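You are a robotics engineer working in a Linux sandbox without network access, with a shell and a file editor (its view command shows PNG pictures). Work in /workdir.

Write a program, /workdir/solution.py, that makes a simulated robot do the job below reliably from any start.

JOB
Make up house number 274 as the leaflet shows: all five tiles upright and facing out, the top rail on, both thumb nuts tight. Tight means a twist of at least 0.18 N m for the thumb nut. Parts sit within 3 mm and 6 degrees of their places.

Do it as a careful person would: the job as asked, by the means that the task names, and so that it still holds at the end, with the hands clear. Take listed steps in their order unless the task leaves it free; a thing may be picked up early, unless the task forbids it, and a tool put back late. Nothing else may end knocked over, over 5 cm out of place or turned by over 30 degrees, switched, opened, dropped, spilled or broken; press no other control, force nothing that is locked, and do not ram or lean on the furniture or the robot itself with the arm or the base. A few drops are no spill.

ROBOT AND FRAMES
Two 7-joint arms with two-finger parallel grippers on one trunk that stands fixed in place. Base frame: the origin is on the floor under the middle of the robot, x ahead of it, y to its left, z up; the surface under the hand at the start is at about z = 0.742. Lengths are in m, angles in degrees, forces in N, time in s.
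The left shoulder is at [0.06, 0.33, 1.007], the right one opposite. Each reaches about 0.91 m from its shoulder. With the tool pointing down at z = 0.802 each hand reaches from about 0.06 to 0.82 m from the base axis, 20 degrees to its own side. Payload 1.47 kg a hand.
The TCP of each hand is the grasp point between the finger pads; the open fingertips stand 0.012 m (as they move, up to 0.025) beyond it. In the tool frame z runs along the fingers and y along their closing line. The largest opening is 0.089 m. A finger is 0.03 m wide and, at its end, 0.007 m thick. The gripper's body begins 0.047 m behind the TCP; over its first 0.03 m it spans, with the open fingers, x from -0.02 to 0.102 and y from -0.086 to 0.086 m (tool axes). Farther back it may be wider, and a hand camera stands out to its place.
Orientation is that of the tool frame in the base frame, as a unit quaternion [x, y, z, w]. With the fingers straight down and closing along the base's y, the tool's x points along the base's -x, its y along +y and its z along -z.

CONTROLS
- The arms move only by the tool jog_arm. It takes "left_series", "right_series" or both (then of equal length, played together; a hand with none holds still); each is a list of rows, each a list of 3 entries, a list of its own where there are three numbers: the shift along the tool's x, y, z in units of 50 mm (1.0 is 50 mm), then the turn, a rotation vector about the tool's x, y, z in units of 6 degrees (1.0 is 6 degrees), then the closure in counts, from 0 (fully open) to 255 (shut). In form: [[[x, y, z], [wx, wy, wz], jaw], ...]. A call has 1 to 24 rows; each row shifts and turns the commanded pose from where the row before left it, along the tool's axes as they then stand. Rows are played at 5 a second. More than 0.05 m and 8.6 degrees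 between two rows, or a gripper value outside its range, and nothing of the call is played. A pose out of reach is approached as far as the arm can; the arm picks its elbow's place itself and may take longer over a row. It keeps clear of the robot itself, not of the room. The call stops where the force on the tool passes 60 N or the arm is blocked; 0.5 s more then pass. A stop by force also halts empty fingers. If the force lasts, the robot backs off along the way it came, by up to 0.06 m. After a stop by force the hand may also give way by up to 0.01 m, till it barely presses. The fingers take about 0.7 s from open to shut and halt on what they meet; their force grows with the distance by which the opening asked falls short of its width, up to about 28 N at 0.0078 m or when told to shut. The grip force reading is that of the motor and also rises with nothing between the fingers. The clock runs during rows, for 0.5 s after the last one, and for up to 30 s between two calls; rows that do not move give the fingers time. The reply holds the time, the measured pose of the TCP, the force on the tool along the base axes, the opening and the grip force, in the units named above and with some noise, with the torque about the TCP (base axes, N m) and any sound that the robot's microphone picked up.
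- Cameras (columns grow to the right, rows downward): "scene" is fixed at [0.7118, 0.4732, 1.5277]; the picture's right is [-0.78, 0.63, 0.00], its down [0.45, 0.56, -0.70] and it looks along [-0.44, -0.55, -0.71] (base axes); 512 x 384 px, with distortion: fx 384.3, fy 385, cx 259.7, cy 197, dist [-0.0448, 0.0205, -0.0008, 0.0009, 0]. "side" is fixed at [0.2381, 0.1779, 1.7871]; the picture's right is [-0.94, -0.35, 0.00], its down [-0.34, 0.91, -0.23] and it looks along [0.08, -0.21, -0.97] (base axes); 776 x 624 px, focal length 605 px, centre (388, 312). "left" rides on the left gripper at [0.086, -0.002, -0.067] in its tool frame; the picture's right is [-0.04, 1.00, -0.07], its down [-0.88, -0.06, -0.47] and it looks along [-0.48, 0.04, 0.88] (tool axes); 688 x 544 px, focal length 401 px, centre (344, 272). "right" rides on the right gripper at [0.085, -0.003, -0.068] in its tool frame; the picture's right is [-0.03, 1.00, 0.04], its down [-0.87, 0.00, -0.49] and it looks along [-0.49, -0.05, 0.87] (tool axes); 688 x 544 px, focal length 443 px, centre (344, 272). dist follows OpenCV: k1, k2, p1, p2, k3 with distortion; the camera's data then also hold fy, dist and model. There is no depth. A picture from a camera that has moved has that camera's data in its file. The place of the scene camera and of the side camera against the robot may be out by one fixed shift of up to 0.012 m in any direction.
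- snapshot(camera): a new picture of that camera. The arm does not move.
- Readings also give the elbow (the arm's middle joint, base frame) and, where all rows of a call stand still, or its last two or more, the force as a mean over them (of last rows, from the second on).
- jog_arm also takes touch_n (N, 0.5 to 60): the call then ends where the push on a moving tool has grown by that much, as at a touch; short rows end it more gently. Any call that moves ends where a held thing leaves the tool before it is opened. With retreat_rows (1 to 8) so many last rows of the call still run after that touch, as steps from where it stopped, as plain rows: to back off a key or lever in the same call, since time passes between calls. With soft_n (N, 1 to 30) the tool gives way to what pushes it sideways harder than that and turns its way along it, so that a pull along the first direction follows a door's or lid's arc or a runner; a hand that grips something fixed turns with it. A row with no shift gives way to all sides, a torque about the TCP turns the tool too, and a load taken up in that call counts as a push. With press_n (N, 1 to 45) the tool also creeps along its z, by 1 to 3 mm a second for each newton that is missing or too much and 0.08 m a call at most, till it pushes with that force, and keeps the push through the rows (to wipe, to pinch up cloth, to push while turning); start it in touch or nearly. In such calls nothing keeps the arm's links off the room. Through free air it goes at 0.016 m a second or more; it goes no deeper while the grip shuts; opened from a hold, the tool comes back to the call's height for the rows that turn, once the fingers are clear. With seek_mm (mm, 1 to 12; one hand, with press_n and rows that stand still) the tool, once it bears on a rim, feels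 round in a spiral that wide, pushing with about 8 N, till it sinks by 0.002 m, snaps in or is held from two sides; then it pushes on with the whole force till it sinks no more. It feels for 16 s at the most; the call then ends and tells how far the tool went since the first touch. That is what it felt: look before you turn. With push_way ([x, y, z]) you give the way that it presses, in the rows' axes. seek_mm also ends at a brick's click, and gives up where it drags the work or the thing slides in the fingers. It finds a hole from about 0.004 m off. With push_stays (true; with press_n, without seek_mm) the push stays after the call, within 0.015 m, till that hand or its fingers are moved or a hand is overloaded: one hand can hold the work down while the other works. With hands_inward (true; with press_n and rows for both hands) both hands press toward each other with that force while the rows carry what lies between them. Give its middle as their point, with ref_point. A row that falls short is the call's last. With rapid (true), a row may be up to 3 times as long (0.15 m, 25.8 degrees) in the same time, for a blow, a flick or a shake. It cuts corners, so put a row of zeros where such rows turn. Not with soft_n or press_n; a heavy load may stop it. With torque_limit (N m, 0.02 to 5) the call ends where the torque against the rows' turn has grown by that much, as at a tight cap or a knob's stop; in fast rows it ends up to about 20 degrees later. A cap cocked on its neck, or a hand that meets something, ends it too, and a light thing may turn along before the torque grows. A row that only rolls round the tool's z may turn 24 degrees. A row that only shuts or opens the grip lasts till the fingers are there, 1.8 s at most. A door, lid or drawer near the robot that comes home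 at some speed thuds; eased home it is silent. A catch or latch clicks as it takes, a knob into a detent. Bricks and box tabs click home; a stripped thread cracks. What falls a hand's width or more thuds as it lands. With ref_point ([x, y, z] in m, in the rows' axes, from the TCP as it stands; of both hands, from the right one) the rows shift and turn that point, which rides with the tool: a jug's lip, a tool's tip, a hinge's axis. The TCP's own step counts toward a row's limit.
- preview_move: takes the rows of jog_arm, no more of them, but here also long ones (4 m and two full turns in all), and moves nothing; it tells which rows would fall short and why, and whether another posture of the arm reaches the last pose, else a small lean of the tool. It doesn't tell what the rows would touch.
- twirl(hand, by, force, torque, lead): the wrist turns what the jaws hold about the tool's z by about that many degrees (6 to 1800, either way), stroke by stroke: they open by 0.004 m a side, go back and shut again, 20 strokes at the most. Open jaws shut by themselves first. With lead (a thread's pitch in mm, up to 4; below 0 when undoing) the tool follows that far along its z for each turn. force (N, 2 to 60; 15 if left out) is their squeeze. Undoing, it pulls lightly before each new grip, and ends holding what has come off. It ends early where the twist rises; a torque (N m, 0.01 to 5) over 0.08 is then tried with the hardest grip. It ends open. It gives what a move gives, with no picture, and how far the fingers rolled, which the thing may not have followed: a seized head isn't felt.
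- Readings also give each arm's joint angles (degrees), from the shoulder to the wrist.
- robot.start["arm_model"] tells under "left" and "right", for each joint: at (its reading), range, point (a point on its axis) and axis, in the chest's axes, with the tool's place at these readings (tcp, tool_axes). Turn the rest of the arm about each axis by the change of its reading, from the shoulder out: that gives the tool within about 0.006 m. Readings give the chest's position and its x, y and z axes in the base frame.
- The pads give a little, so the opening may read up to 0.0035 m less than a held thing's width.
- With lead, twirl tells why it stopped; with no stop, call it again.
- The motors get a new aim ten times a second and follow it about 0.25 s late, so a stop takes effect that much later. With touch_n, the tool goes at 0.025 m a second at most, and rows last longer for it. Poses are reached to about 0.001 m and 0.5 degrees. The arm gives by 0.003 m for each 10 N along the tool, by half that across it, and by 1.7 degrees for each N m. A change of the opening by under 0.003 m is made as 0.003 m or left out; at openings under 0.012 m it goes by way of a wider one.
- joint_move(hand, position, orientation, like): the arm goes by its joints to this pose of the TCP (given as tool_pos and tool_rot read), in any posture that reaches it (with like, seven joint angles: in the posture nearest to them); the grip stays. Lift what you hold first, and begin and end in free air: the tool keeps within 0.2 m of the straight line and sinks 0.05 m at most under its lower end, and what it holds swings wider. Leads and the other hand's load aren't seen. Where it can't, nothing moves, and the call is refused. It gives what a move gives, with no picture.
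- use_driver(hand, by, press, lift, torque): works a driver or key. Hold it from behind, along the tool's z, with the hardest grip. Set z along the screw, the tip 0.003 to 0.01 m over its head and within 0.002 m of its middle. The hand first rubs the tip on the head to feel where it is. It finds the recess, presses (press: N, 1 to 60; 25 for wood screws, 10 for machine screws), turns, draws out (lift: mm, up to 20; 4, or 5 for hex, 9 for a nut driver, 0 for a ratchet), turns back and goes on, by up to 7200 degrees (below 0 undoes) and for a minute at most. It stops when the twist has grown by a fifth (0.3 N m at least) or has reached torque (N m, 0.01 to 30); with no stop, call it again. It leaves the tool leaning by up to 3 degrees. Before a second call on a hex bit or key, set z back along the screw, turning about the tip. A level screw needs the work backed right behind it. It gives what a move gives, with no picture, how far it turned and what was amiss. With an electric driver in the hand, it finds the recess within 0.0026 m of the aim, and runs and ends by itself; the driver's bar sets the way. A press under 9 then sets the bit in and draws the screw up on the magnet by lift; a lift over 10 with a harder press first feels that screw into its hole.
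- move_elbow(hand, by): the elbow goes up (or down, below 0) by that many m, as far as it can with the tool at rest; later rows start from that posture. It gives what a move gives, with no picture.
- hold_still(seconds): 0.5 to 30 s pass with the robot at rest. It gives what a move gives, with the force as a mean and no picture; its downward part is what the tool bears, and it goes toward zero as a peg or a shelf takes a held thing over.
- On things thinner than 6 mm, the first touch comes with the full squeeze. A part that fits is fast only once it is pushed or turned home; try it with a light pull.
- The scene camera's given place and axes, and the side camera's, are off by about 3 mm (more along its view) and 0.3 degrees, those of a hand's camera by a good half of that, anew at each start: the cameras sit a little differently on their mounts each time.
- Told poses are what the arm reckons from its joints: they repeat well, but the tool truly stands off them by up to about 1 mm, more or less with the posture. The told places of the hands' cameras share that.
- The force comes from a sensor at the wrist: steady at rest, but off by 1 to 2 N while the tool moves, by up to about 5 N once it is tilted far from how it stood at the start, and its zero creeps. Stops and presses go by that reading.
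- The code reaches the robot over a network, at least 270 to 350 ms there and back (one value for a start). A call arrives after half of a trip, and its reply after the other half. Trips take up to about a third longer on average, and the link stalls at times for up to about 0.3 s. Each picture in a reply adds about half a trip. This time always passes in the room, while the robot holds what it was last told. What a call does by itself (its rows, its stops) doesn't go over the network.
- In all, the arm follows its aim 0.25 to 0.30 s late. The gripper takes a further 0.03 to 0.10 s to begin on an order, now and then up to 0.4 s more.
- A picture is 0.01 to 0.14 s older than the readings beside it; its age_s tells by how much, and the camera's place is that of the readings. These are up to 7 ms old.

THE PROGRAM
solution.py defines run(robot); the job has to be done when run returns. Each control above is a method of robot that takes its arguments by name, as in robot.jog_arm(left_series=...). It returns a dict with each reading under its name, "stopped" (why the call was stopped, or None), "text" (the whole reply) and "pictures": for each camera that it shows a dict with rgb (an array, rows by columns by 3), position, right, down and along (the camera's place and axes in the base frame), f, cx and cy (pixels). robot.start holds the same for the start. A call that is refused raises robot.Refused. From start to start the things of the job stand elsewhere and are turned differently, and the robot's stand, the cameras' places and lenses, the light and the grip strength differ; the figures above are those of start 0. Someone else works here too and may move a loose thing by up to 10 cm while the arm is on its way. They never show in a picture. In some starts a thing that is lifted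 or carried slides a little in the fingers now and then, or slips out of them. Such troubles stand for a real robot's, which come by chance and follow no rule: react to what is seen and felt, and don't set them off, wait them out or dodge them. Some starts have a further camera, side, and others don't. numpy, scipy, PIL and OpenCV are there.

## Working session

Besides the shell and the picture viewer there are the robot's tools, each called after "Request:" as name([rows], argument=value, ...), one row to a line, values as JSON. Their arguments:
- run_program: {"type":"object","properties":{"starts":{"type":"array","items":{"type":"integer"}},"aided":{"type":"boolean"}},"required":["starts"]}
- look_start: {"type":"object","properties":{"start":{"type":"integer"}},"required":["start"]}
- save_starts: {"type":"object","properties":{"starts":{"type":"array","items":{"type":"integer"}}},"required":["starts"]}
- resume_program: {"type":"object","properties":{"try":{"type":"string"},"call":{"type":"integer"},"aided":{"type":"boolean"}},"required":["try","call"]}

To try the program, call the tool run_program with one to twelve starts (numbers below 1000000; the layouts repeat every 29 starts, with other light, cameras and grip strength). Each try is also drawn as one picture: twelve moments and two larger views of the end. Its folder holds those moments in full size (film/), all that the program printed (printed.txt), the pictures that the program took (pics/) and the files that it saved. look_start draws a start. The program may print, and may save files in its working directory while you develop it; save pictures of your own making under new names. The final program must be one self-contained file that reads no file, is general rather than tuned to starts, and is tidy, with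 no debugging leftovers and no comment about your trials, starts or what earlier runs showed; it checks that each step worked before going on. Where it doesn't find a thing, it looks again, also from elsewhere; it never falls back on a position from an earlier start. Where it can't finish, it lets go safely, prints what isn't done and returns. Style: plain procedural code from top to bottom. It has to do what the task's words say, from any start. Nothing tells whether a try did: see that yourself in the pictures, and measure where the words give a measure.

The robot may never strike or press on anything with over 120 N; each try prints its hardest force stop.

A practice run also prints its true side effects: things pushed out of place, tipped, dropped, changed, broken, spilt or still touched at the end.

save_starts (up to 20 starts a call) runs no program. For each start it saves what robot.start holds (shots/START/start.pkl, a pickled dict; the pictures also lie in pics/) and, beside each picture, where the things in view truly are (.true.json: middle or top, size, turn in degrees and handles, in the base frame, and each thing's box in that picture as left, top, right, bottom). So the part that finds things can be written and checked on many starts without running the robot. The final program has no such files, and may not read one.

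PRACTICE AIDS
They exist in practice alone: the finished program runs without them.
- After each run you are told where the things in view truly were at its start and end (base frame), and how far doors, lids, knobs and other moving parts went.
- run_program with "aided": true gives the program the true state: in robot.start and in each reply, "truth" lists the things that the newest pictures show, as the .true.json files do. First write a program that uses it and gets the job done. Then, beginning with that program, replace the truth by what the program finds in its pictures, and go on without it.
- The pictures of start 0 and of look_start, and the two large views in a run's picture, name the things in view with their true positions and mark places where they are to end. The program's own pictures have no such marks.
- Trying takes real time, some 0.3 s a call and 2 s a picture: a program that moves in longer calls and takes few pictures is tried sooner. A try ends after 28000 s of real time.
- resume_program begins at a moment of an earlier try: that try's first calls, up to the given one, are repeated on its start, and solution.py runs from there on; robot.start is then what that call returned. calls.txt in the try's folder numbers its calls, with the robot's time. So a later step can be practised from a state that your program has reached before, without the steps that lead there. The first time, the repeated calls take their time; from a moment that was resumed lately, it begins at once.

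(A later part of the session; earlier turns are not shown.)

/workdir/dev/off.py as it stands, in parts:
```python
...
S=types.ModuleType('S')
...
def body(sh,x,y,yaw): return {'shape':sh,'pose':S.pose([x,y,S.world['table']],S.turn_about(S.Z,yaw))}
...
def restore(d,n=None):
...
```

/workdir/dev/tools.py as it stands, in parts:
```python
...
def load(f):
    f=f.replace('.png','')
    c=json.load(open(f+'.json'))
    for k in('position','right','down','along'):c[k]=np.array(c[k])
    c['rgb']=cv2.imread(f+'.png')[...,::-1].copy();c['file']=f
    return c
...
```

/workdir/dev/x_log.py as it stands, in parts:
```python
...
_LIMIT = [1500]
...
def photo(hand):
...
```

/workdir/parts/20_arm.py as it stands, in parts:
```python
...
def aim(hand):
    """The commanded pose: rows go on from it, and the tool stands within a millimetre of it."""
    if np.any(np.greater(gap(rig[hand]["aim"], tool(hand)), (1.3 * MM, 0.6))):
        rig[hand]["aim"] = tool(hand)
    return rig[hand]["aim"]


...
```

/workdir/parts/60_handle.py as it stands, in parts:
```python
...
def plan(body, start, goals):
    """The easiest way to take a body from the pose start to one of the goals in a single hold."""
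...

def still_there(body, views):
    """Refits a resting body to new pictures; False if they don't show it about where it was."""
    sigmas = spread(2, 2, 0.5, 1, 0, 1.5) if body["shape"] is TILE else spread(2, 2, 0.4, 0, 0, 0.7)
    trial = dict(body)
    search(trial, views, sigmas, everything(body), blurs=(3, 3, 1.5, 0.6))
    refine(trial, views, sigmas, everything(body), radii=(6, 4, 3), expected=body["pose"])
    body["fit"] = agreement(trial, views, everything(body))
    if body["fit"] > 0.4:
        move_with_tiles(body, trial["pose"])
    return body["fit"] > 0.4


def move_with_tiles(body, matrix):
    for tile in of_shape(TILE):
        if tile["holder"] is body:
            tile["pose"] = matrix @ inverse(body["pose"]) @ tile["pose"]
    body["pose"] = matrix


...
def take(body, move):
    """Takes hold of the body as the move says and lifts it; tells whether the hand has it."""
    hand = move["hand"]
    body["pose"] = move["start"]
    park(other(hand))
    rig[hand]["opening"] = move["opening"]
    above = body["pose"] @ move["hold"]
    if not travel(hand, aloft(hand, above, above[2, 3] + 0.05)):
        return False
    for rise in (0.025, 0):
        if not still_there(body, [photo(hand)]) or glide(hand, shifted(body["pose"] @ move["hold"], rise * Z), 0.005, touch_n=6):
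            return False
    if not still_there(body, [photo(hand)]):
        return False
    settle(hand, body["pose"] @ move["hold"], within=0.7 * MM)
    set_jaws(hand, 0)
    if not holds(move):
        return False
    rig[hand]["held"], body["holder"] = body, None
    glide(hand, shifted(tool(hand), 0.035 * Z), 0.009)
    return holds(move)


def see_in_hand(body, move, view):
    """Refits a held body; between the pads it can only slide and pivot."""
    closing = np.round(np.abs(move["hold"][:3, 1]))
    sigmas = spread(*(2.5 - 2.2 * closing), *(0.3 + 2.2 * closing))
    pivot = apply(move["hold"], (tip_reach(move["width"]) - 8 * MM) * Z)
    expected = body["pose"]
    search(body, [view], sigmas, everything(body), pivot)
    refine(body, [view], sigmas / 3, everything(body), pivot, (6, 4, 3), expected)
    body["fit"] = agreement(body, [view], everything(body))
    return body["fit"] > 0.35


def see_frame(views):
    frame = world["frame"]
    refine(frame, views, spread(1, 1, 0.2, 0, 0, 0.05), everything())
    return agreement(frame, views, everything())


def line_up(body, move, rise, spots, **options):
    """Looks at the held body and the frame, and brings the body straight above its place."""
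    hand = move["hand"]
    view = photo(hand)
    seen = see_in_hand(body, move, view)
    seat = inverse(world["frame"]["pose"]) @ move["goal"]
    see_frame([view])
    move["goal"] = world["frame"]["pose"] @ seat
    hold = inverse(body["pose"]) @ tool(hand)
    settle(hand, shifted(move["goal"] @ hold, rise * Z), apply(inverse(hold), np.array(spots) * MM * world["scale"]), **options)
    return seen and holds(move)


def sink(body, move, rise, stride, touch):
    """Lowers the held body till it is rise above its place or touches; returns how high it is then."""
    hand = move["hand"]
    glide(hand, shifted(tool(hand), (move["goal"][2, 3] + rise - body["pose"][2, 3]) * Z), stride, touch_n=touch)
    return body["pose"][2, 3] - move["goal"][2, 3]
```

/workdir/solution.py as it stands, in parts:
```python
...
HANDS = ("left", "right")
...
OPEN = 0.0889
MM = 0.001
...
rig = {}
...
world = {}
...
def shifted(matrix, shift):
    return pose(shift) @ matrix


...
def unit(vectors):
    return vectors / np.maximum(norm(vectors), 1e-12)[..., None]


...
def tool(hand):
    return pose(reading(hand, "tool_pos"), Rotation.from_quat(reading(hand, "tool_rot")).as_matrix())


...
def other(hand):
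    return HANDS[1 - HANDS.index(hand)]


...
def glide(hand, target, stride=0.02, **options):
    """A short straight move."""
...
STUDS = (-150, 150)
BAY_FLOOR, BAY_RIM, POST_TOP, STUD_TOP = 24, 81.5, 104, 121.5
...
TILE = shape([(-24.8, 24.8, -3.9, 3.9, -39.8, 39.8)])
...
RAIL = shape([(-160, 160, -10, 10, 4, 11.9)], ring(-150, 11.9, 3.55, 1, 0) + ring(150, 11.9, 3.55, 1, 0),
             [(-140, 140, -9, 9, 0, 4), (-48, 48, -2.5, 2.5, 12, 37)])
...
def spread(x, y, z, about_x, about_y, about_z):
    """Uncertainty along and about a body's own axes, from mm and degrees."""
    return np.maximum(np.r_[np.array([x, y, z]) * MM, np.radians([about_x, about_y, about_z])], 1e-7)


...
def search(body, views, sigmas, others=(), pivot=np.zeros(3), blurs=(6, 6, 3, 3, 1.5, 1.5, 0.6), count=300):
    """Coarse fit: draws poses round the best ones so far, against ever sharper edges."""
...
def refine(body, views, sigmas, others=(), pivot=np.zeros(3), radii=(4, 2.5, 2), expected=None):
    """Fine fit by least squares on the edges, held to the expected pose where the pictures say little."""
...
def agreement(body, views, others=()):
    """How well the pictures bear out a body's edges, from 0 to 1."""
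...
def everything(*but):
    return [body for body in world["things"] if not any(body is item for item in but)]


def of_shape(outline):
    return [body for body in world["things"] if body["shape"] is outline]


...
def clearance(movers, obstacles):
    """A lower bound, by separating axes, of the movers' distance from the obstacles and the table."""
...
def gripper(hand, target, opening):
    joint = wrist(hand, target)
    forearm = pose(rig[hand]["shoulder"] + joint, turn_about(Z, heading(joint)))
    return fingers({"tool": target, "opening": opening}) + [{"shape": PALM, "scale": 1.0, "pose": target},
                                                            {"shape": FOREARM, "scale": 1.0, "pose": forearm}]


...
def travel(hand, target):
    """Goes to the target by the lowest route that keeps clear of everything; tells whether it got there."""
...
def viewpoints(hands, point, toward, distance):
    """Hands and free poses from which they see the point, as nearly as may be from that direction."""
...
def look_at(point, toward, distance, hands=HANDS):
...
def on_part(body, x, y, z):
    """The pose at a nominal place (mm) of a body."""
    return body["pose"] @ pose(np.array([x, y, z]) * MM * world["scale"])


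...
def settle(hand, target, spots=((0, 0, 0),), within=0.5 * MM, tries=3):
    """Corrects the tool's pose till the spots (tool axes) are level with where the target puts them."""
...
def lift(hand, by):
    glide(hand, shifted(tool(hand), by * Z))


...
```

```bash
cd /workdir && cat dev/x_log.py dev/x_1.py dev/mock.py dev/off.py dev/l.sh dev/show.py dev/t8.py dev/t9.py dev/layouts.py dev/build.sh dev/mont.py; ls runs; ls runs/012*
```

```text
import time as _time
_logf = open("log.txt", "w")
_depth = [0]
_t0 = _time.time()
_n = [0]
_beat = [_time.process_time()]
_LIMIT = [1500]
def _watch():
    import os, sys, faulthandler
    for _ in range(100000):
        _ev.wait(2)
        if _time.process_time() - _beat[0] > 240 or _time.time() - _t0 > _LIMIT[0]:
            _logf.write("WATCHDOG\n"); _logf.flush(); faulthandler.dump_traceback(_logf); os._exit(3)
import threading as _th
_ev = _th.Event()
_th.Thread(target=_watch, daemon=True).start()
def _fmt(v):
    if isinstance(v, np.ndarray):
        if v.shape == (4, 4):
            R = v[:3, :3]
            up = R[:, 2] * (1 if R[2, 2] > 0 else -1)
            return "<%.1f %.1f %.1f y%.1f t%.1f@%d>" % (*(v[:3, 3] * 1000), heading(R[:, 0]), angle_between(up, Z), heading(R[:, 2]))
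        return str(np.round(v, 4).tolist()) if v.size < 8 else "arr"
        if "shape" in v:
            n = [k for k in ("TILE", "HOLDER", "FRAME", "RAIL", "NUT", "EASEL") if globals()[k] is v["shape"]]
            return "%s%s%s%s" % (n[0] if n else "?", v.get("face", ""), _fmt(v["pose"]), " fit%.2f" % v["fit"] if "fit" in v else "")
        if "rgb" in v: return "view%s" % v.get("n", "")
        return "{" + " ".join("%s=%s" % (k, _fmt(x)) for k, x in v.items()) + "}"
    if isinstance(v, (list, tuple)): return "[" + ", ".join(_fmt(x) for x in v[:6]) + ("..%d" % len(v) if len(v) > 6 else "") + "]"
    if isinstance(v, float): return "%.4g" % v
    if callable(v): return v.__name__
    return str(v)
def log(*a):
    _logf.write("%s%s\n" % (" " * _depth[0], " ".join(_fmt(x) for x in a))); _logf.flush()
def _wrap(name):
    f = globals()[name]
    def g(*a, **k):
        log(">" + name, *a, *([k] if k else []), "  [t%.0f r%.0f]" % (rig["readings"]["time_s"], _time.time() - _t0)); _depth[0] += 1
        try: r = f(*a, **k)
        finally: _depth[0] -= 1
        log("<" + name, r, *[x for x in a if isinstance(x, dict) and "shape" in x])
        return r
    globals()[name] = g
_call = call
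def call(control, **k):
    _beat[0] = _time.process_time()
    try: r = _call(control, **k)
    except Exception as e:
        _n[0] += 1; log("#%d" % _n[0], control, "REFUSED", str(e)[:200]); raise
    _n[0] += 1
    h = k.get("hand") or k.get("camera") or ("left" if "left_series" in k else "right")
    o = {a: (len(b) if "series" in a else b) for a, b in k.items()}
    if "left_tool_pos" in r:
        extra = [l for l in r["text"].split("\n") if not l.startswith(("left_", "right_", "time_s", "chest", "left joints allow", "right joints allow"))]
        log("#%d" % _n[0], control, o, tool(h), "w%.1f" % (width(h) * 1000), "F", np.round(reading(h, "contact_force"), 1), "T", np.round(reading(h, "ft_torque"), 2), "q", np.round(reading(h, "joint angles")).astype(int), "|".join(extra)[:400])
    else: log("#%d" % _n[0], control, o, r["text"][:300] if control != "snapshot" else "")
    return r
_photo = photo
_meta = {}
def photo(hand):
    import pickle, copy
    v = _photo(hand); v["n"] = _n[0]
    names = {id(globals()[k]): k for k in ("TILE", "HOLDER", "FRAME", "RAIL", "NUT", "EASEL")}
    idx = {id(b): i for i, b in enumerate(world["things"])}
    _meta[_n[0]] = dict(hand=hand, opening=v["opening"], scale=world["scale"], table=world["table"], trims={h: rig[h]["trim"] for h in HANDS}, mounts={h: rig[h]["mount"] for h in HANDS},
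        held={h: idx.get(id(rig[h]["held"])) for h in HANDS}, asked={h: rig[h]["opening"] for h in HANDS},
        things=[{k: (names[id(x)] if k == "shape" else idx.get(id(x)) if k == "holder" else copy.deepcopy(x)) for k, x in b.items()} for b in world["things"]])
    pickle.dump(_meta, open("meta.pkl", "wb"))
    return v
for _name in "survey find_frame find_holders find_rails find_nuts find_leaflet look_at travel read_tiles plan take put_in locate relocate find_again check_hold set_tile set_rail set_nut settle lower release tighten is_seated fit_tile fit_rail fit_nut pick_up line_up still_there see_in_hand see_frame let_go sink insert_tile lay_rail start_nut".split():
    if _name in globals(): _wrap(_name)
cv2.setNumThreads(1)
def _save():
    photo('left')
def run(robot):
    set_up(robot)
    read_tiles(survey())
    for bay in (0,4,1,2,3):
        goal = on_part(world["frame"], BAYS[bay], -0.3, BAY_FLOOR + 40)
        tile, move = min(((t, plan(t, t["pose"], [goal])) for t in of_shape(TILE) if t.get("face") == NUMBER[bay] and t["holder"]), key=lambda o: o[1]["cost"])
        if not (take(tile, move) and insert_tile(tile, move)): print("tile", bay); return
    rail = of_shape(RAIL)[0]
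    move = plan(rail, rail["pose"], [on_part(world["frame"], 0, 0, POST_TOP - 4)])
    if not (take(rail, move) and lay_rail(rail, move)): print("rail"); return
    for x in STUDS:
        for s in (1,-1):
            look_at(on_part(world["frame"], x*.8, 0, 110)[:3,3], unit(s*world["frame"]["pose"][:3,1]+.7*Z), .17)
    _save()
_LIMIT[0] = 700
"""Kinematic stand-in for the robot: no physics; snapshots replay saved pictures."""
import sys,pickle,glob,types,time,os
sys.path.insert(0,'/workdir/dev')
from tools import *
from scipy.spatial.transform import Rotation as Ro
class Mock:
    class Refused(Exception):pass
    def __init__(s,n,d):
        s.start=pickle.load(open(f'/workdir/shots/{n}/start.pkl','rb'));s.r={k:v for k,v in s.start.items() if k!='pictures'}
        s.pics={h:[f for f in sorted(glob.glob(f'{d}/pics/*_{h}.png')) if '/000_' not in f] for h in('left','right')};s.k=0
    def jog_arm(s,left_series=None,right_series=None,**o):
        s.r=dict(s.r,stopped=None,text='')
        for h,rows in(('left',left_series),('right',right_series)):
            if not rows:continue
            assert len(rows)<=24
            p=np.array(s.r[h+'_tool_pos']);R=Ro.from_quat(s.r[h+'_tool_rot'])
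            for a,b,c in rows:
                k=3 if o.get('rapid') else 1
                assert np.linalg.norm(a)<=k and np.linalg.norm(b)*6<=8.6*k,(a,b)
                p=p+R.apply(np.array(a)*.05);R=R*Ro.from_rotvec(np.radians(np.array(b)*6))
            s.r.update({h+'_tool_pos':p,h+'_tool_rot':R.as_quat(),h+'_grip_width':.0889*(1-c/255),h+'_joint angles':[0]*7,'time_s':s.r['time_s']+.2*len(rows)+.8})
        return s.r
    def move_elbow(s,**o):return s.r
    def preview_move(s,**o):return dict(text='every row is in reach')
    def snapshot(s,camera):
        s.k+=1;return dict(pictures={camera:load(s.pics[camera][s.k%len(s.pics[camera])])},text='')
if __name__=='__main__':
    os.makedirs('/tmp/mock',exist_ok=True);os.chdir('/tmp/mock');G={}
    exec(compile(open('/workdir/solution.py').read(),'solution.py','exec'),G)
    G['run'](Mock(int(sys.argv[1]),f'/workdir/runs/007_start{sys.argv[1]}'))
import sys,types,glob,pickle,os,time
sys.path.insert(0,'/workdir/dev')
from tools import *
from layouts import things
np.set_printoptions(suppress=True,linewidth=170,precision=3)
S=types.ModuleType('S')
for f in sorted(glob.glob('/workdir/parts/*.py')): exec(compile(open(f).read(),f,'exec'),S.__dict__)
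def start(s):
    S.set_up(types.SimpleNamespace(start=pickle.load(open(f'/workdir/shots/{s}/start.pkl','rb'))))

def views(d,skip0=True):
    out=[]
    for f in sorted(glob.glob(d+'/pics/*.png')):
        h=f[:-4].split('_')[-1]
        if h in S.HANDS and not(skip0 and '/000_' in f):
            v=S.as_view(h,load(f),S.OPEN);v['file']=f;out.append(v)
    return out
def draw(v,bodies,k=1,g=.7,fing=False,crop=None):
    im=(255*(v['rgb'][...,::-1]/255.)**g).astype(np.uint8);im=cv2.resize(im,None,fx=k,fy=k,interpolation=cv2.INTER_CUBIC)
    for b in list(bodies)+(S.fingers(v) if fing else []):
        l,n,_=S.edges_in_view(b,v,bodies)
        if not len(l):continue
        p=S.project(v,S.apply(S.placement(b),l));o,c=S.nearest_edges(v,p,n,3)
        for q,oo,cc in zip((p+.5)*k-.5,o,c):
            cv2.circle(im,(int(q[0]*16),int(q[1]*16)),8,(0,255,0) if abs(oo)<1 and cc>.3 else (0,0,255),-1,cv2.LINE_AA,4)
    if crop is not None:
        c=(S.project(v,crop[0])*k).astype(int);im=cv2.getRectSubPix(im,crop[1],(float(c[0]),float(c[1])))
    return im
def body(sh,x,y,yaw): return {'shape':sh,'pose':S.pose([x,y,S.world['table']],S.turn_about(S.Z,yaw))}
def trims(): return [np.r_[S.rig[h]['trim'][:3,3]*1000,np.degrees(S.rotvec(S.rig[h]['trim'][:3,:3]))].round(2) for h in S.HANDS]
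def restore(d,n=None):
    "world as it was at photo n of a run; returns that view"
    s=int(d.rstrip('/').split('start')[-1].split('_')[0]);start(s%29)
    M=pickle.load(open(d+'/meta.pkl','rb'));n=n or max(M);m=M[n]
    S.world.update(scale=m['scale'],table=m['table'],things=[dict(b,shape=getattr(S,b['shape'].replace('STAND','FRAME'))) for b in m['things']])
    for b in S.world['things']:
        if b.get('holder') is not None:b['holder']=S.world['things'][b['holder']]
    if S.world['things']:S.world['frame']=S.world['things'][0]
    for h in S.HANDS:S.rig[h].update(trim=m['trims'][h],mount=m['mounts'][h])
    return view(d,n,M)
def view(d,n,M=None):
    M=M or pickle.load(open(d+'/meta.pkl','rb'));m=M[n]
    fs=sorted(glob.glob(d+'/pics/*t.png'),key=lambda f:int(os.path.basename(f).split('_')[0]))
    v=S.as_view(m['hand'],load(fs[list(M).index(n)-len(M)]),m['opening']);v['n']=n;return v
def allviews(d):
    M=pickle.load(open(d+'/meta.pkl','rb'));return [view(d,n,M) for n in M]
#!/bin/bash
# compact log: dev/l.sh file from to
sed -n "${2:-1},${3:-\$}p" $1 | grep -v -E 'snapshot|>see_|>still_|<travel True|>settle|>line_up|>sink|<let_go|>let_go|>plan' | sed -E 's/ q \[[^]]*\]//; s/jog_arm \{(left|right)_series=/j/; s/ +\[t[0-9]+ r[0-9]+\]//; s/\{hold=.*\}//; s/^ +//' | cut -c1-${W:-170}
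from off import *
d=glob.glob('runs/'+sys.argv[1]+'*')[0];ims=[]
for n in sys.argv[4:]:
    v=restore(d,int(n.rstrip('r')));ims.append(draw(v,[] if 'r' in n else [b for b in S.everything() if len(b['shape']['edges'])],g=float(os.environ.get('G',.6)),fing='r' not in n))
mont(ims,int(sys.argv[2]),'pics/m.png',float(sys.argv[3]),sys.argv[4:])
from off import *
_p=S.plan
def pl(b,st,gs):
    m=_p(b,st,gs)
    if m['cost']==np.inf and os.environ.get('V'):
        drops=np.arange(0,.036,.004) if b['shape'] is S.TILE else (0,)
        def nm(h,w):H=w['hold'];return '%s%d/%d@%d'%(h[0],w['width']*1000,S.angle_between(H[:3,2],-S.Z)+.5,S.heading(H[:3,2]))
        A=sorted((S.easiest(h,b,w,S.alike(b,st),w['opening'])[0]+w['cost'],nm(h,w)) for h in S.HANDS for w in S.grips(b))
        B=sorted((S.easiest(h,b,w,S.alike(b,gs[0]),w['width']+.005,drops)[0]+w['cost'],nm(h,w)) for h in S.HANDS for w in S.grips(b))
        print('   ',gs[0][:2,3],'start',[n for c,n in A if c<99][:5],sum(c<99 for c,n in A),'goal',[n for c,n in B if c<99][:5],sum(c<99 for c,n in B))
    return m
S.plan=pl
for d in sorted(glob.glob('runs/01[01]_*')):
    restore(d);del S.world['things'][1];V=allviews(d)[:12];t0=time.time();o=[]
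    for t in S.of_shape(S.TILE):S.read_tile(t,V)
    def sh(m):
        if m['cost']==np.inf:return 'NONE'
        H=m['hold'];return '%s%d/%d%s c%.0f s%d%s'%(m['hand'][0],m['width']*1000,S.angle_between(H[:3,2],-S.Z)+.5,' cant%d'%round(np.degrees(np.arcsin(H[2,1]))) if abs(H[2,1])>.01 else '',m['cost'],1000*S.slack(m['hand'],m['goal']@H),' d%d'%(m['drop']*1000) if m['drop'] else '')
    F=S.world['frame']
    for bay in (0,4,1,2,3):
        g=S.on_part(F,S.BAYS[bay],-.3,64)
        t,m=min(((t,S.plan(t,t['pose'],[g])) for t in S.of_shape(S.TILE) if t.get('face')==S.NUMBER[bay] and t['holder']),key=lambda o:o[1]['cost']);o.append(sh(m));t.update(pose=g,holder=None)
    r=S.of_shape(S.RAIL)[0];g=S.on_part(F,0,0,100);o.append('R '+sh(S.plan(r,r['pose'],[g])));r['pose']=g
    N=sorted(S.of_shape(S.NUT),key=lambda n:(S.inverse(F['pose'])@n['pose'])[0,3])
    for n,x in zip(N,S.STUDS):o.append('N '+sh(S.plan(n,n['pose'],[S.on_part(F,x,0,112.5)])))
    print(d[-2:],' | '.join(o),round(time.time()-t0))
from off import *
d=glob.glob('runs/012*')[0];M=pickle.load(open(d+'/meta.pkl','rb'));ks=list(M)
np.set_printoptions(precision=2)
def rel(v,b):
    r=S.inverse(v['tool'])@b['pose'];return np.r_[S.apply(r,[0,0,-.041])*1000,np.degrees(np.arctan2(r[0,2],-r[2,2])),np.degrees(r[1,2])]
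for i,n in enumerate(ks):
    m=M[n];h=m['hand'];k=m['held'][h]
    if k is None or m['things'][k]['shape']!='TILE':continue
    if M[ks[i-1]]['held'][h] is None:
        v=restore(d,ks[i-3]);b=S.world['things'][k]
        for j in (3,2,1):
            v=view(d,ks[i-j]);S.still_there(b,[v]);print('  ',b['pose'][:3,3]*1000,end='')
        hold=S.inverse(b['pose'])@v['tool'];print('\ngrasp',rel(v,b));F=S.world['frame']['pose'] if n<50 else F
    v=restore(d,n);b=S.world['things'][k];b['pose']=v['tool']@S.inverse(hold);S.world['frame']['pose']=F
    S.see_in_hand(b,dict(hold=hold,width=.008),v);a=S.see_frame([v]);print('hover',rel(v,b),round(b['fit'],2),'frame',(S.inverse(F)@S.world['frame']['pose'])[:3,3]*1000,round(a,2))
import json,glob,pickle,sys,cv2
import numpy as np
def things(s):
    th={}
    for ss in (s,s+29):
      for f in glob.glob(f'shots/{ss}/pics/*.true.json'):
        for t in json.load(open(f))['things']:
            th[(t['name'],tuple(t['centre']))]=t
    return list(th.values())
if __name__=='__main__':
  ims=[]
  for s in range(30):
    im=np.full((260,330,3),255,np.uint8)
    P=lambda x,y:(int(165-y*240),int(255-x*240))
    for t in things(s):
        c=t['centre'];a=np.radians(t['yaw']);u=np.array([np.cos(a),np.sin(a)]);v=np.array([-u[1],u[0]])
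        pts=[np.array(c[:2])+i*u*t['size'][0]/2+j*v*t['size'][1]/2 for i,j in((1,1),(1,-1),(-1,-1),(-1,1))]
        n=t['name']
        col=(0,0,255) if n.split()[1:2] in(['two'],['seven'],['four']) or 'sprig' in n else (0,160,200) if 'nut' in n else (255,0,0) if 'frame' in n else (0,0,0) if 'rail' in n else (150,150,150)
        cv2.polylines(im,[np.array([P(*p) for p in pts])],True,col,2 if col!=(150,150,150) else 1)
        if t['tilt']: print(s,t)
    cv2.circle(im,P(.06,.33),4,(0,150,0),-1);cv2.circle(im,P(.06,-.33),4,(0,150,0),-1)
    cv2.putText(im,str(s),(5,20),0,.7,(0,0,0),2);cv2.rectangle(im,(0,0),(329,259),(0,0,0))
    ims.append(im)
  cv2.imwrite('pics/lay.png',np.vstack([np.hstack(ims[i:i+6]) for i in range(0,30,6)]))
  for s in range(29):
    T=things(s); f=[t for t in T if 'frame' in t['name']][0]
    print(s,len(T),f['centre'],f['size'],f['yaw'],f['foot_top_z'],[t['foot_top_z'] for t in T if 'nut' in t['name']], [t['size'] for t in T if 'rail' in t['name']], sorted(t['name'].split()[1] for t in T if 'number' in t['name']))
#!/bin/bash
cd /workdir; cat parts/*.py $@ > solution.py
import sys,cv2,numpy as np,os
def mont(ims,cols,out,scale=1,labels=None):
    ims=[cv2.resize(i,None,fx=scale,fy=scale,interpolation=cv2.INTER_AREA if scale<1 else cv2.INTER_CUBIC) for i in ims]
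    ims=[cv2.cvtColor(i,cv2.COLOR_GRAY2BGR) if i.ndim==2 else i for i in ims]
    H=max(i.shape[0] for i in ims);W=max(i.shape[1] for i in ims)
    rows=-(-len(ims)//cols);M=np.zeros((rows*H,cols*W,3),np.uint8)
    for k,i in enumerate(ims):
        y,x=k//cols*H,k%cols*W;M[y:y+i.shape[0],x:x+i.shape[1]]=i
        if labels: cv2.putText(M,str(labels[k]),(x+3,y+14),0,.45,(0,255,255),1)
    cv2.imwrite(out,M)
if __name__=='__main__':
    g=float(os.environ.get('G',1))
    fs=sys.argv[3:]
    mont([(255*(cv2.imread(f)/255.)**g).astype(np.uint8) for f in fs],int(sys.argv[1]),'pics/m.png',float(sys.argv[2]),[f.split('/')[1][-10:]+' '+os.path.basename(f)[:-4] for f in fs])
003_start0
004_start0
005_start0
006_start0
007_start0
007_start11
007_start12
007_start13
007_start14
007_start15
007_start16
007_start19
007_start2
007_start21
007_start5
007_start8
008_start0
008_start28
009_start29
010_start28
011_start29
011_start42
011_start43
011_start44
011_start47
011_start48
011_start50
011_start55
012_start37
013_start19
calls.txt
film
film.png
log.txt
meta.pkl
pics
printed.txt
solution.py
```

View /workdir/start0/pics/000_scene.png

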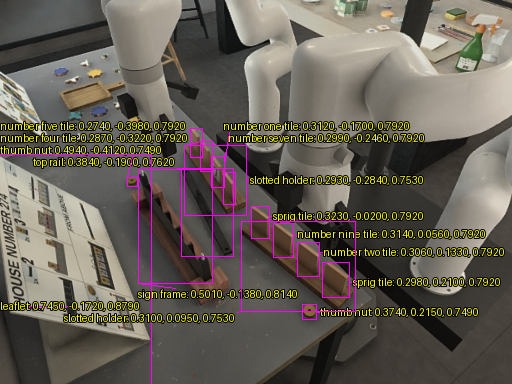

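View /workdir/runs/012_start37/film.png

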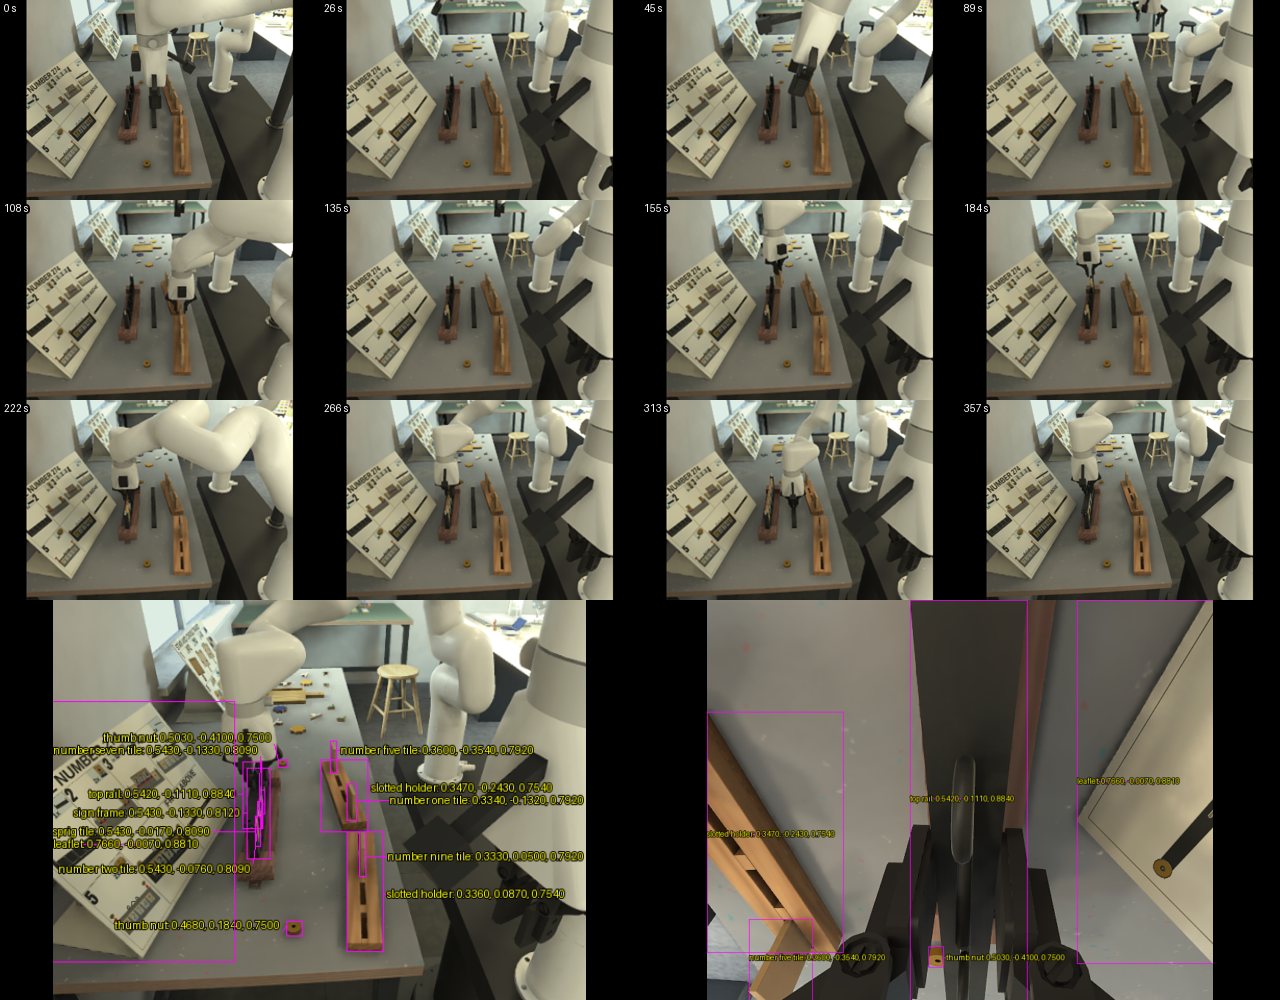

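```bash
cd /workdir && tail -60 runs/012_start37/calls.txt | cut -c1-150; grep -n "take RAIL" runs/012_start37/log.txt; python3 dev/layouts.py | cut -c1-120
```

```text
133 272.8 s jog_arm
134 273.1 s snapshot
135 275.4 s jog_arm
136 275.7 s snapshot
137 278.2 s jog_arm
138 278.6 s snapshot
139 280.0 s jog_arm
140 281.5 s jog_arm
141 283.2 s jog_arm
142 286.9 s jog_arm
143 287.3 s snapshot
144 289.0 s jog_arm
145 289.4 s snapshot
146 290.9 s jog_arm
147 292.0 s jog_arm
148 294.4 s jog_arm
149 297.5 s jog_arm
150 299.6 s jog_arm
151 301.1 s jog_arm
152 301.5 s snapshot
153 304.8 s jog_arm
154 305.1 s snapshot
155 307.6 s jog_arm
156 307.9 s snapshot
157 310.2 s jog_arm
158 310.5 s snapshot
159 312.0 s jog_arm
160 313.5 s jog_arm
161 315.2 s jog_arm
162 318.5 s jog_arm
163 318.9 s snapshot
164 320.4 s jog_arm
165 320.7 s snapshot
166 322.2 s jog_arm
167 323.4 s jog_arm
168 324.5 s jog_arm
169 325.6 s jog_arm
170 326.8 s jog_arm
171 329.0 s jog_arm
172 330.1 s jog_arm
173 330.6 s snapshot
174 332.1 s jog_arm
175 333.2 s jog_arm
176 334.3 s jog_arm
177 335.4 s jog_arm
178 336.6 s jog_arm
179 337.7 s jog_arm
180 338.8 s jog_arm
181 339.9 s jog_arm
182 343.1 s jog_arm
183 344.3 s jog_arm
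184 344.6 s snapshot
185 346.3 s jog_arm
186 347.4 s jog_arm
187 348.5 s jog_arm
188 349.7 s jog_arm
189 350.8 s jog_arm
190 351.9 s jog_arm
191 355.2 s jog_arm
192 356.3 s jog_arm
439:>take RAIL<436.3 -172.7 743.0 y-90.0 t0.0@62> fit0.78 {hold=<0.0 0.0 27.6 y0.0 t0.0@0> width=0.02063 opening=0.02963 cost=0 hand=right start=<436.3 -172.7 743.0 y90.0 t0.0@62> goal=<541.4 -131.5 846.2 y89.5 t0.0@130> drop=0}   [t301 r301]
0 15 [0.501, -0.138, 0.814] [0.339, 0.019, 0.117] -93.0 [0.755, 0.872] [[0.742, 0.756], [0.742, 0.756]] [[0.343, 0.021, 
1 16 [0.594, -0.028, 0.798] [0.312, 0.018, 0.108] -85.0 [0.744, 0.852] [[0.732, 0.745], [0.732, 0.745]] [[0.316, 0.02, 0
2 14 [0.727, -0.106, 0.807] [0.297, 0.017, 0.103] -51.0 [0.755, 0.858] [[0.744, 0.756], [0.744, 0.756]] [[0.301, 0.019, 
3 17 [0.692, 0.049, 0.797] [0.303, 0.017, 0.105] -49.0 [0.745, 0.85] [[0.733, 0.745], [0.733, 0.745], [0.733, 0.745]] [[
4 13 [0.687, -0.014, 0.819] [0.325, 0.018, 0.113] -90.0 [0.762, 0.875] [[0.75, 0.763], [0.75, 0.763]] [[0.329, 0.021, 0.
5 15 [0.553, -0.357, 0.817] [0.325, 0.019, 0.113] -88.0 [0.761, 0.874] [[0.748, 0.762], [0.748, 0.762]] [[0.33, 0.021, 0
6 14 [0.608, -0.079, 0.799] [0.325, 0.019, 0.113] -87.0 [0.743, 0.856] [[0.73, 0.744], [0.73, 0.744]] [[0.33, 0.021, 0.0
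7 14 [0.605, -0.104, 0.82] [0.342, 0.019, 0.119] -92.0 [0.761, 0.879] [[0.748, 0.762], [0.748, 0.762]] [[0.346, 0.022, 0
8 15 [0.543, -0.132, 0.812] [0.327, 0.019, 0.113] -90.0 [0.756, 0.869] [[0.743, 0.757], [0.743, 0.757]] [[0.331, 0.021, 
9 15 [0.663, 0.04, 0.8] [0.294, 0.017, 0.102] -49.0 [0.749, 0.851] [[0.738, 0.75], [0.738, 0.75]] [[0.298, 0.019, 0.034]
10 14 [0.721, 0.073, 0.798] [0.312, 0.018, 0.108] -49.0 [0.744, 0.852] [[0.732, 0.745], [0.732, 0.745]] [[0.316, 0.02, 0
11 15 [0.513, -0.069, 0.807] [0.308, 0.018, 0.107] -94.0 [0.753, 0.86] [[0.742, 0.754], [0.742, 0.754]] [[0.312, 0.019, Traceback (most recent call last):
  File "/workdir/dev/layouts.py", line 27, in <module>
    T=things(s); f=[t for t in T if 'frame' in t['name']][0]
                   ~~~~~~~~~~~~~~~~~~~~~~~~~~~~~~~~~~~~~~^^^
IndexError: list index out of range
```

```bash
cd /workdir
cat > dev/mkresume.py <<'E'
from off import *
import base64,zlib
d=glob.glob('runs/'+sys.argv[1]+'*')[0];n=int(sys.argv[2])
M=pickle.load(open(d+'/meta.pkl','rb'));m=M[n];restore(d,n)
def L(x):
    if isinstance(x,np.ndarray):return {'__a':x.tolist()}
    if isinstance(x,np.generic):return x.item()
    if isinstance(x,dict):return {k:L(v) for k,v in x.items()}
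    if isinstance(x,(list,tuple)):return [L(v) for v in x]
    return x
arms={h:{k:S.rig[h][k] for k in('shoulder','upper','fore','offset','length','mount','trim')} for h in S.HANDS}
open('dev/x_state.py','w').write('''
def resume_up(robot):
    import json
    m, arms = json.loads(%r, object_hook=lambda d: np.array(d["__a"]) if "__a" in d else d)
    rig.update(robot=robot, readings=robot.start)
    world.update(scale=m["scale"], table=m["table"], things=[dict(b, shape=globals()[b["shape"]]) for b in m["things"]])
    for b in world["things"]:
        if b.get("holder") is not None: b["holder"] = world["things"][b["holder"]]
    world["frame"] = world["things"][0]
    for h in HANDS:
        rig[h] = dict(arms[h], aim=tool(h), opening=m["asked"][h], held=None if m["held"][h] is None else world["things"][m["held"][h]])
'''%json.dumps(L([m,arms])))
E
python3 dev/mkresume.py 012 152 && python3 - <<'E'
import re
p='/workdir/parts/60_handle.py';s=open(p).read()
a=s.index('def still_there');b=s.index('def move_with_tiles')
s=s[:a]+'''def refit(body, views, sigmas, pivot=np.zeros(3)):
    """The pose near a body's expected one that the pictures bear out best; notes how well as its fit."""
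    others = everything(body)
    near, far = dict(body), dict(body)
    search(far, views, sigmas, others, pivot)
    for trial in (near, far):
        refine(trial, views, sigmas / 2, others, pivot, (6, 4, 3), body["pose"])
        trial["fit"] = agreement(trial, views, others)
    best = far if far["fit"] > near["fit"] + 0.06 else near
    body["fit"] = best["fit"]
    return best["pose"]


def still_there(body, views):
    """Refits a resting body to new pictures; False if they don't show it about where it was."""
    matrix = refit(body, views, spread(2, 2, 0.5, 1, 0, 1.5) if body["shape"] is TILE else spread(2, 2, 0.4, 0, 0, 0.7))
    if body["fit"] > 0.4:
        move_with_tiles(body, matrix)
    return body["fit"] > 0.4


'''+s[b:]
s=s.replace('settle(hand, body["pose"] @ move["hold"], within=0.7 * MM)','settle(hand, body["pose"] @ move["hold"])')
s=s.replace('glide(hand, shifted(tool(hand), 0.035 * Z), 0.009)','lift(hand, 0.035, 0.009)')
a=s.index('    expected = body["pose"]\n    search(body, [view]');b=s.index('    return body["fit"] > 0.35')
s=s[:a]+'    body["pose"] = refit(body, [view], sigmas, pivot)\n'+s[b:]
s=s.replace('def line_up(body, move, rise, spots, **options):','def line_up(body, move, rise, spot):').replace('np.array(spots) * MM * world["scale"]), **options)','np.array(spot) * MM * world["scale"]))')
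s=s.replace('glide(hand, shifted(tool(hand), (move["goal"]','glide(hand, shifted(aim(hand), (move["goal"]')
open(p,'w').write(s)
E
cat > dev/x_2.py <<'E'
def peek(point, toward, d=.13, hand="left"):
    for h, target in itertools.islice(viewpoints((hand,), point, unit(toward), d), 30):
        if clearance(gripper(h, target, OPEN), gripper(other(h), tool(other(h)), OPEN)) > .03 and travel(h, target): return photo(h)
def run(robot):
    resume_up(robot)
    rail = of_shape(RAIL)[0]; F = world["frame"]
    move = plan(rail, rail["pose"], [on_part(F, 0, 0, POST_TOP - 4)]); hand = move["hand"]
    still_there(rail, [look_at(on_part(rail, x, 0, 10)[:3, 3], Z, .14, (hand,)) for x in STUDS])
    see_frame([look_at(on_part(F, x, 0, 104)[:3, 3], Z, .14, (hand,)) for x in STUDS])
    move = plan(rail, rail["pose"], [on_part(F, 0, 0, POST_TOP - 4)])
    take(rail, move)
    tips = (STUD_TOP - POST_TOP) * MM * world["scale"]
    travel(hand, shifted(move["goal"] @ move["hold"], (tips + 0.018) * Z))
    line_up(rail, move, tips + .008, (0, 0, 4))
    line_up(rail, move, tips + .004, (0, 0, 4))
    R = F["pose"][:3, :3]
    peek(on_part(F, -140, 0, 115)[:3, 3], R @ [-.2, -1, .35], hand=other(hand))
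    peek(on_part(F, -140, 0, 115)[:3, 3], R @ [-1, 0, .35], hand=other(hand))
    peek(on_part(F, -150, 0, 115)[:3, 3], R @ [-.1, 0, 1], hand=other(hand))
    photo(hand)
    sink(rail, move, -0.003, 0.0015, 5)
    photo(other(hand)); photo(hand)
_LIMIT[0] = 500
E
bash dev/build.sh dev/x_log.py dev/x_state.py dev/x_2.py; grep -c while solution.py; python3 -m pyflakes solution.py 2>&1 | head -5; python3 -c "compile(open('solution.py').read(),'s','exec')"
```

```text
0
python3.13: No module named pyflakes
```

Request:
resume_program(try="012_start37", call=151)

```text
start 37: the program ran to its end; ended at 370 s after 35 calls; force stops 0; side effects: sign rail is still touched; picture: runs/014_start37/film.png
truly, at the start (base frame, m): sprig tile middle [0.34, 0.124, 0.792], turned 84.0 degrees; number two tile middle [0.347, 0.198, 0.792], turned 84.0 degrees; number seven tile middle [0.343, -0.206, 0.792], turned 97.0 degrees; number four tile middle [0.352, -0.28, 0.792], turned -82.0 degrees; sprig tile middle [0.325, -0.024, 0.792], turned -95.0 degrees; top rail middle [0.437, -0.173, 0.762], turned -90.0 degrees; thumb nut middle [0.468, 0.184, 0.75], turned 11.0 degrees; thumb nut middle [0.503, -0.41, 0.75], turned -163.0 degrees; number one tile middle [0.334, -0.132, 0.792], turned -83.0 degrees; sign frame middle [0.543, -0.132, 0.812], turned -90.0 degrees; number nine tile middle [0.333, 0.05, 0.792], turned -96.0 degrees; slotted holder middle [0.336, 0.087, 0.754], turned -96.0 degrees; slotted holder middle [0.347, -0.243, 0.754], turned -83.0 degrees; number five tile middle [0.36, -0.354, 0.792], turned -83.0 degrees; leaflet middle [0.766, -0.007, 0.881], turned -103.0 degrees
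truly, at the end (base frame, m): sprig tile middle [0.542, -0.248, 0.809], turned -91.0 degrees; number two tile middle [0.543, -0.076, 0.809], turned -91.0 degrees; number seven tile middle [0.543, -0.133, 0.809], turned -90.0 degrees; number four tile middle [0.543, -0.19, 0.809], turned -90.0 degrees; sprig tile middle [0.543, -0.017, 0.809], turned -90.0 degrees; top rail middle [0.543, -0.13, 0.884], turned -90.0 degrees; thumb nut middle [0.468, 0.184, 0.75], turned 11.0 degrees; thumb nut middle [0.503, -0.41, 0.75], turned -163.0 degrees; sign frame middle [0.543, -0.132, 0.812], turned -90.0 degrees; number nine tile middle [0.333, 0.05, 0.792], turned -96.0 degrees; slotted holder middle [0.336, 0.087, 0.754], turned -96.0 degrees; number one tile middle [0.334, -0.132, 0.792], turned -83.0 degrees; leaflet middle [0.766, -0.007, 0.881], turned -103.0 degrees; slotted holder middle [0.347, -0.243, 0.754], turned -83.0 degrees; number five tile middle [0.36, -0.354, 0.792], turned -83.0 degrees
```

```bash
cd /workdir && dev/l.sh runs/014_start37/log.txt; ls runs/014_start37/pics; grep snapshot runs/014_start37/log.txt | awk '{printf "%s ",$1}'; tail -3 runs/014_start37/calls.txt
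```

```text
<plan  RAIL<436.3 -172.7 743.0 y-90.0 t0.0@62> fit0.78
>look_at [0.4363, -0.018, 0.7533] [0.0, 0.0, 1.0] 0.14 [right]
>travel right <416.4 -54.8 807.1 y71.2 t20.0@39>
#1 j12} <416.9 -54.3 807.7 y71.3 t20.1@39> w88.8 F [0.6, -0.3, 0.0] T [0.04, 0.08, 0.02] 
<look_at view2
>look_at [0.4363, -0.3275, 0.7533] [0.0, 0.0, 1.0] 0.14 [right]
>travel right <414.9 -282.3 842.4 y-91.5 t25.0@-69>
#3 j24} <415.4 -277.4 841.7 y-87.8 t24.3@-68> w88.8 F [0.0, -0.4, -0.4] T [0.02, 0.02, -0.01] 
#4 j1} <415.5 -282.3 842.2 y-91.5 t24.8@-68> w88.8 F [0.1, -0.3, -0.2] T [0.03, 0.03, -0.01] 
<look_at view5
<still_there True RAIL<436.2 -172.8 742.9 y-90.0 t0.0@62> fit0.77
>look_at [0.5426, 0.0232, 0.8503] [0.0, 0.0, 1.0] 0.14 [right]
>travel right <498.6 42.4 898.7 y-22.8 t25.0@-33>
#6 j16} <499.1 42.4 899.1 y-22.9 t25.1@-33> w88.8 F [0.1, -0.6, 0.0] T [0.06, 0.03, 0.01] 
<look_at view7
>look_at [0.5402, -0.2863, 0.8503] [0.0, 0.0, 1.0] 0.14 [right]
>travel right <512.3 -247.2 898.8 y-53.8 t25.0@-64>
#8 j13} <513.1 -247.2 898.7 y-53.9 t24.9@-64> w88.8 F [-0.2, -0.2, -0.2] T [0.01, -0.02, 0.0] 
<look_at view9
<see_frame 0.701
<plan  RAIL<436.2 -172.8 742.9 y-90.0 t0.0@62> fit0.77
>take RAIL<436.2 -172.8 742.9 y-90.0 t0.0@62> fit0.77 
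>travel right <436.2 -172.8 820.5 y90.0 t0.0@-117>
#10 j24} <436.3 -172.4 898.5 y90.2 t0.3@-108> w30.0 F [-0.1, -0.4, -0.1] T [0.07, -0.01, -0.01] 
#11 j3} <436.4 -172.8 820.2 y90.2 t0.3@-108> w30.0 F [-0.1, -0.4, 0.0] T [0.06, -0.02, -0.01] 
<still_there True RAIL<436.3 -172.1 742.8 y90.1 t0.0@62> fit0.86
#13 j6 touch_n=6} <436.9 -171.7 794.5 y90.2 t0.3@-108> w30.0 F [-0.2, -0.3, 0.2] T [0.05, -0.02, -0.01] 
<still_there True RAIL<436.3 -172.1 742.8 y90.1 t0.0@62> fit0.87
#15 j6 touch_n=6} <436.8 -171.6 769.7 y90.2 t0.3@-108> w30.0 F [0.0, -0.3, 0.1] T [0.06, 0.0, -0.01] 
<still_there True RAIL<436.3 -172.1 742.8 y90.1 t0.0@62> fit0.86
#17 j1} <436.7 -171.6 769.8 y90.2 t0.3@-108> w30.0 F [-0.1, -0.5, 0.1] T [0.09, -0.01, 0.0] 
<settle None
#18 j2} <436.5 -171.6 769.7 y90.2 t0.1@-134> w20.8 F [-0.5, 0.0, 0.3] T [-0.23, 0.0, -0.07] 
#19 j4} <436.7 -172.2 804.3 y90.1 t0.3@-108> w20.8 F [-0.1, -0.3, -1.9] T [0.05, 0.0, 0.0] 
<take True RAIL<436.5 -172.8 777.4 y90.0 t0.2@90> fit0.86
>travel right <541.5 -131.7 909.7 y89.5 t0.0@-49>
#20 j12} <541.6 -131.5 908.2 y89.7 t0.1@44> w20.8 F [-0.2, -0.3, -1.6] T [0.05, -0.01, 0.0] 
<see_in_hand True RAIL<541.5 -131.9 881.4 y89.6 t0.5@-108> fit0.79
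<see_frame 0.6404
#22 j2} <542.1 -131.1 899.4 y89.7 t0.4@-63> w20.8 F [0.1, 0.0, -1.9] T [0.01, 0.02, -0.01] 
<settle None
<line_up True RAIL<542.0 -131.7 872.6 y89.6 t0.3@-161> fit0.79
<see_in_hand True RAIL<542.0 -131.7 872.1 y89.5 t0.3@-160> fit0.79
<see_frame 0.5966
#24 j1} <541.3 -130.9 895.8 y89.7 t0.4@-63> w20.8 F [-0.2, -0.4, -1.9] T [0.06, -0.01, 0.0] 
<settle None
<line_up True RAIL<541.2 -131.5 868.5 y89.5 t0.3@-160> fit0.79
>travel left <487.9 80.4 899.0 y-123.3 t60.0@-33>
#25 j24} <488.2 81.3 898.1 y-123.3 t59.9@-33> w15.6 F [-0.9, 0.4, -0.9] T [-0.1, -0.2, 0.01] 
>travel left <476.8 10.6 876.5 y40.6 t60.0@-33>
#27 j24} <477.3 11.8 898.5 y38.4 t59.9@-33> w15.6 F [-0.8, 0.7, -0.6] T [-0.11, -0.17, -0.04] 
#28 j3} <477.0 9.2 876.9 y40.8 t60.3@-33> w15.6 F [-1.0, 0.5, -0.6] T [-0.08, -0.17, 0.0] 
>travel left <479.2 32.7 882.7 y4.6 t40.0@-32>
#30 j7} <479.3 33.2 882.4 y4.5 t39.8@-32> w15.6 F [-0.5, 0.6, -0.4] T [-0.09, -0.11, -0.04] 
#33 j18 touch_n=5} <542.1 -131.4 890.3 y89.6 t0.3@-90> w20.8 F [-0.1, -1.9, -1.3] T [0.15, 0.01, 0.01] stopped in row 8 (right hand): the force on the tool changed by as 
<sink 0.01705 RAIL<541.9 -132.0 863.0 y89.5 t0.1@-133> fit0.79
182_right.json
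182_right.png
185_right.json
185_right.png
188_right.json
188_right.png
190_right.json
190_right.png
193_right.json
193_right.png
195_right.json
195_right.png
198_right.json
198_right.png
203_right.json
203_right.png
205_right.json
205_right.png
209_left.json
209_left.png
212_left.json
212_left.png
214_left.json
214_left.png
215_right.json
215_right.png
217_left.json
217_left.png
218_right.json
218_right.png
#2 #5 #7 #9 #12 #14 #16 #21 #23 #26 #29 #31 #32 #34 #35 184 368.2 s jog_arm
185 368.6 s snapshot
186 369.2 s snapshot
```

```bash
cd /workdir && P=runs/014_start37/pics; G=.6 python3 dev/mont.py 2 1 $P/209_left.png $P/212_left.png $P/214_left.png $P/217_left.png
```

```text
(no output)
```

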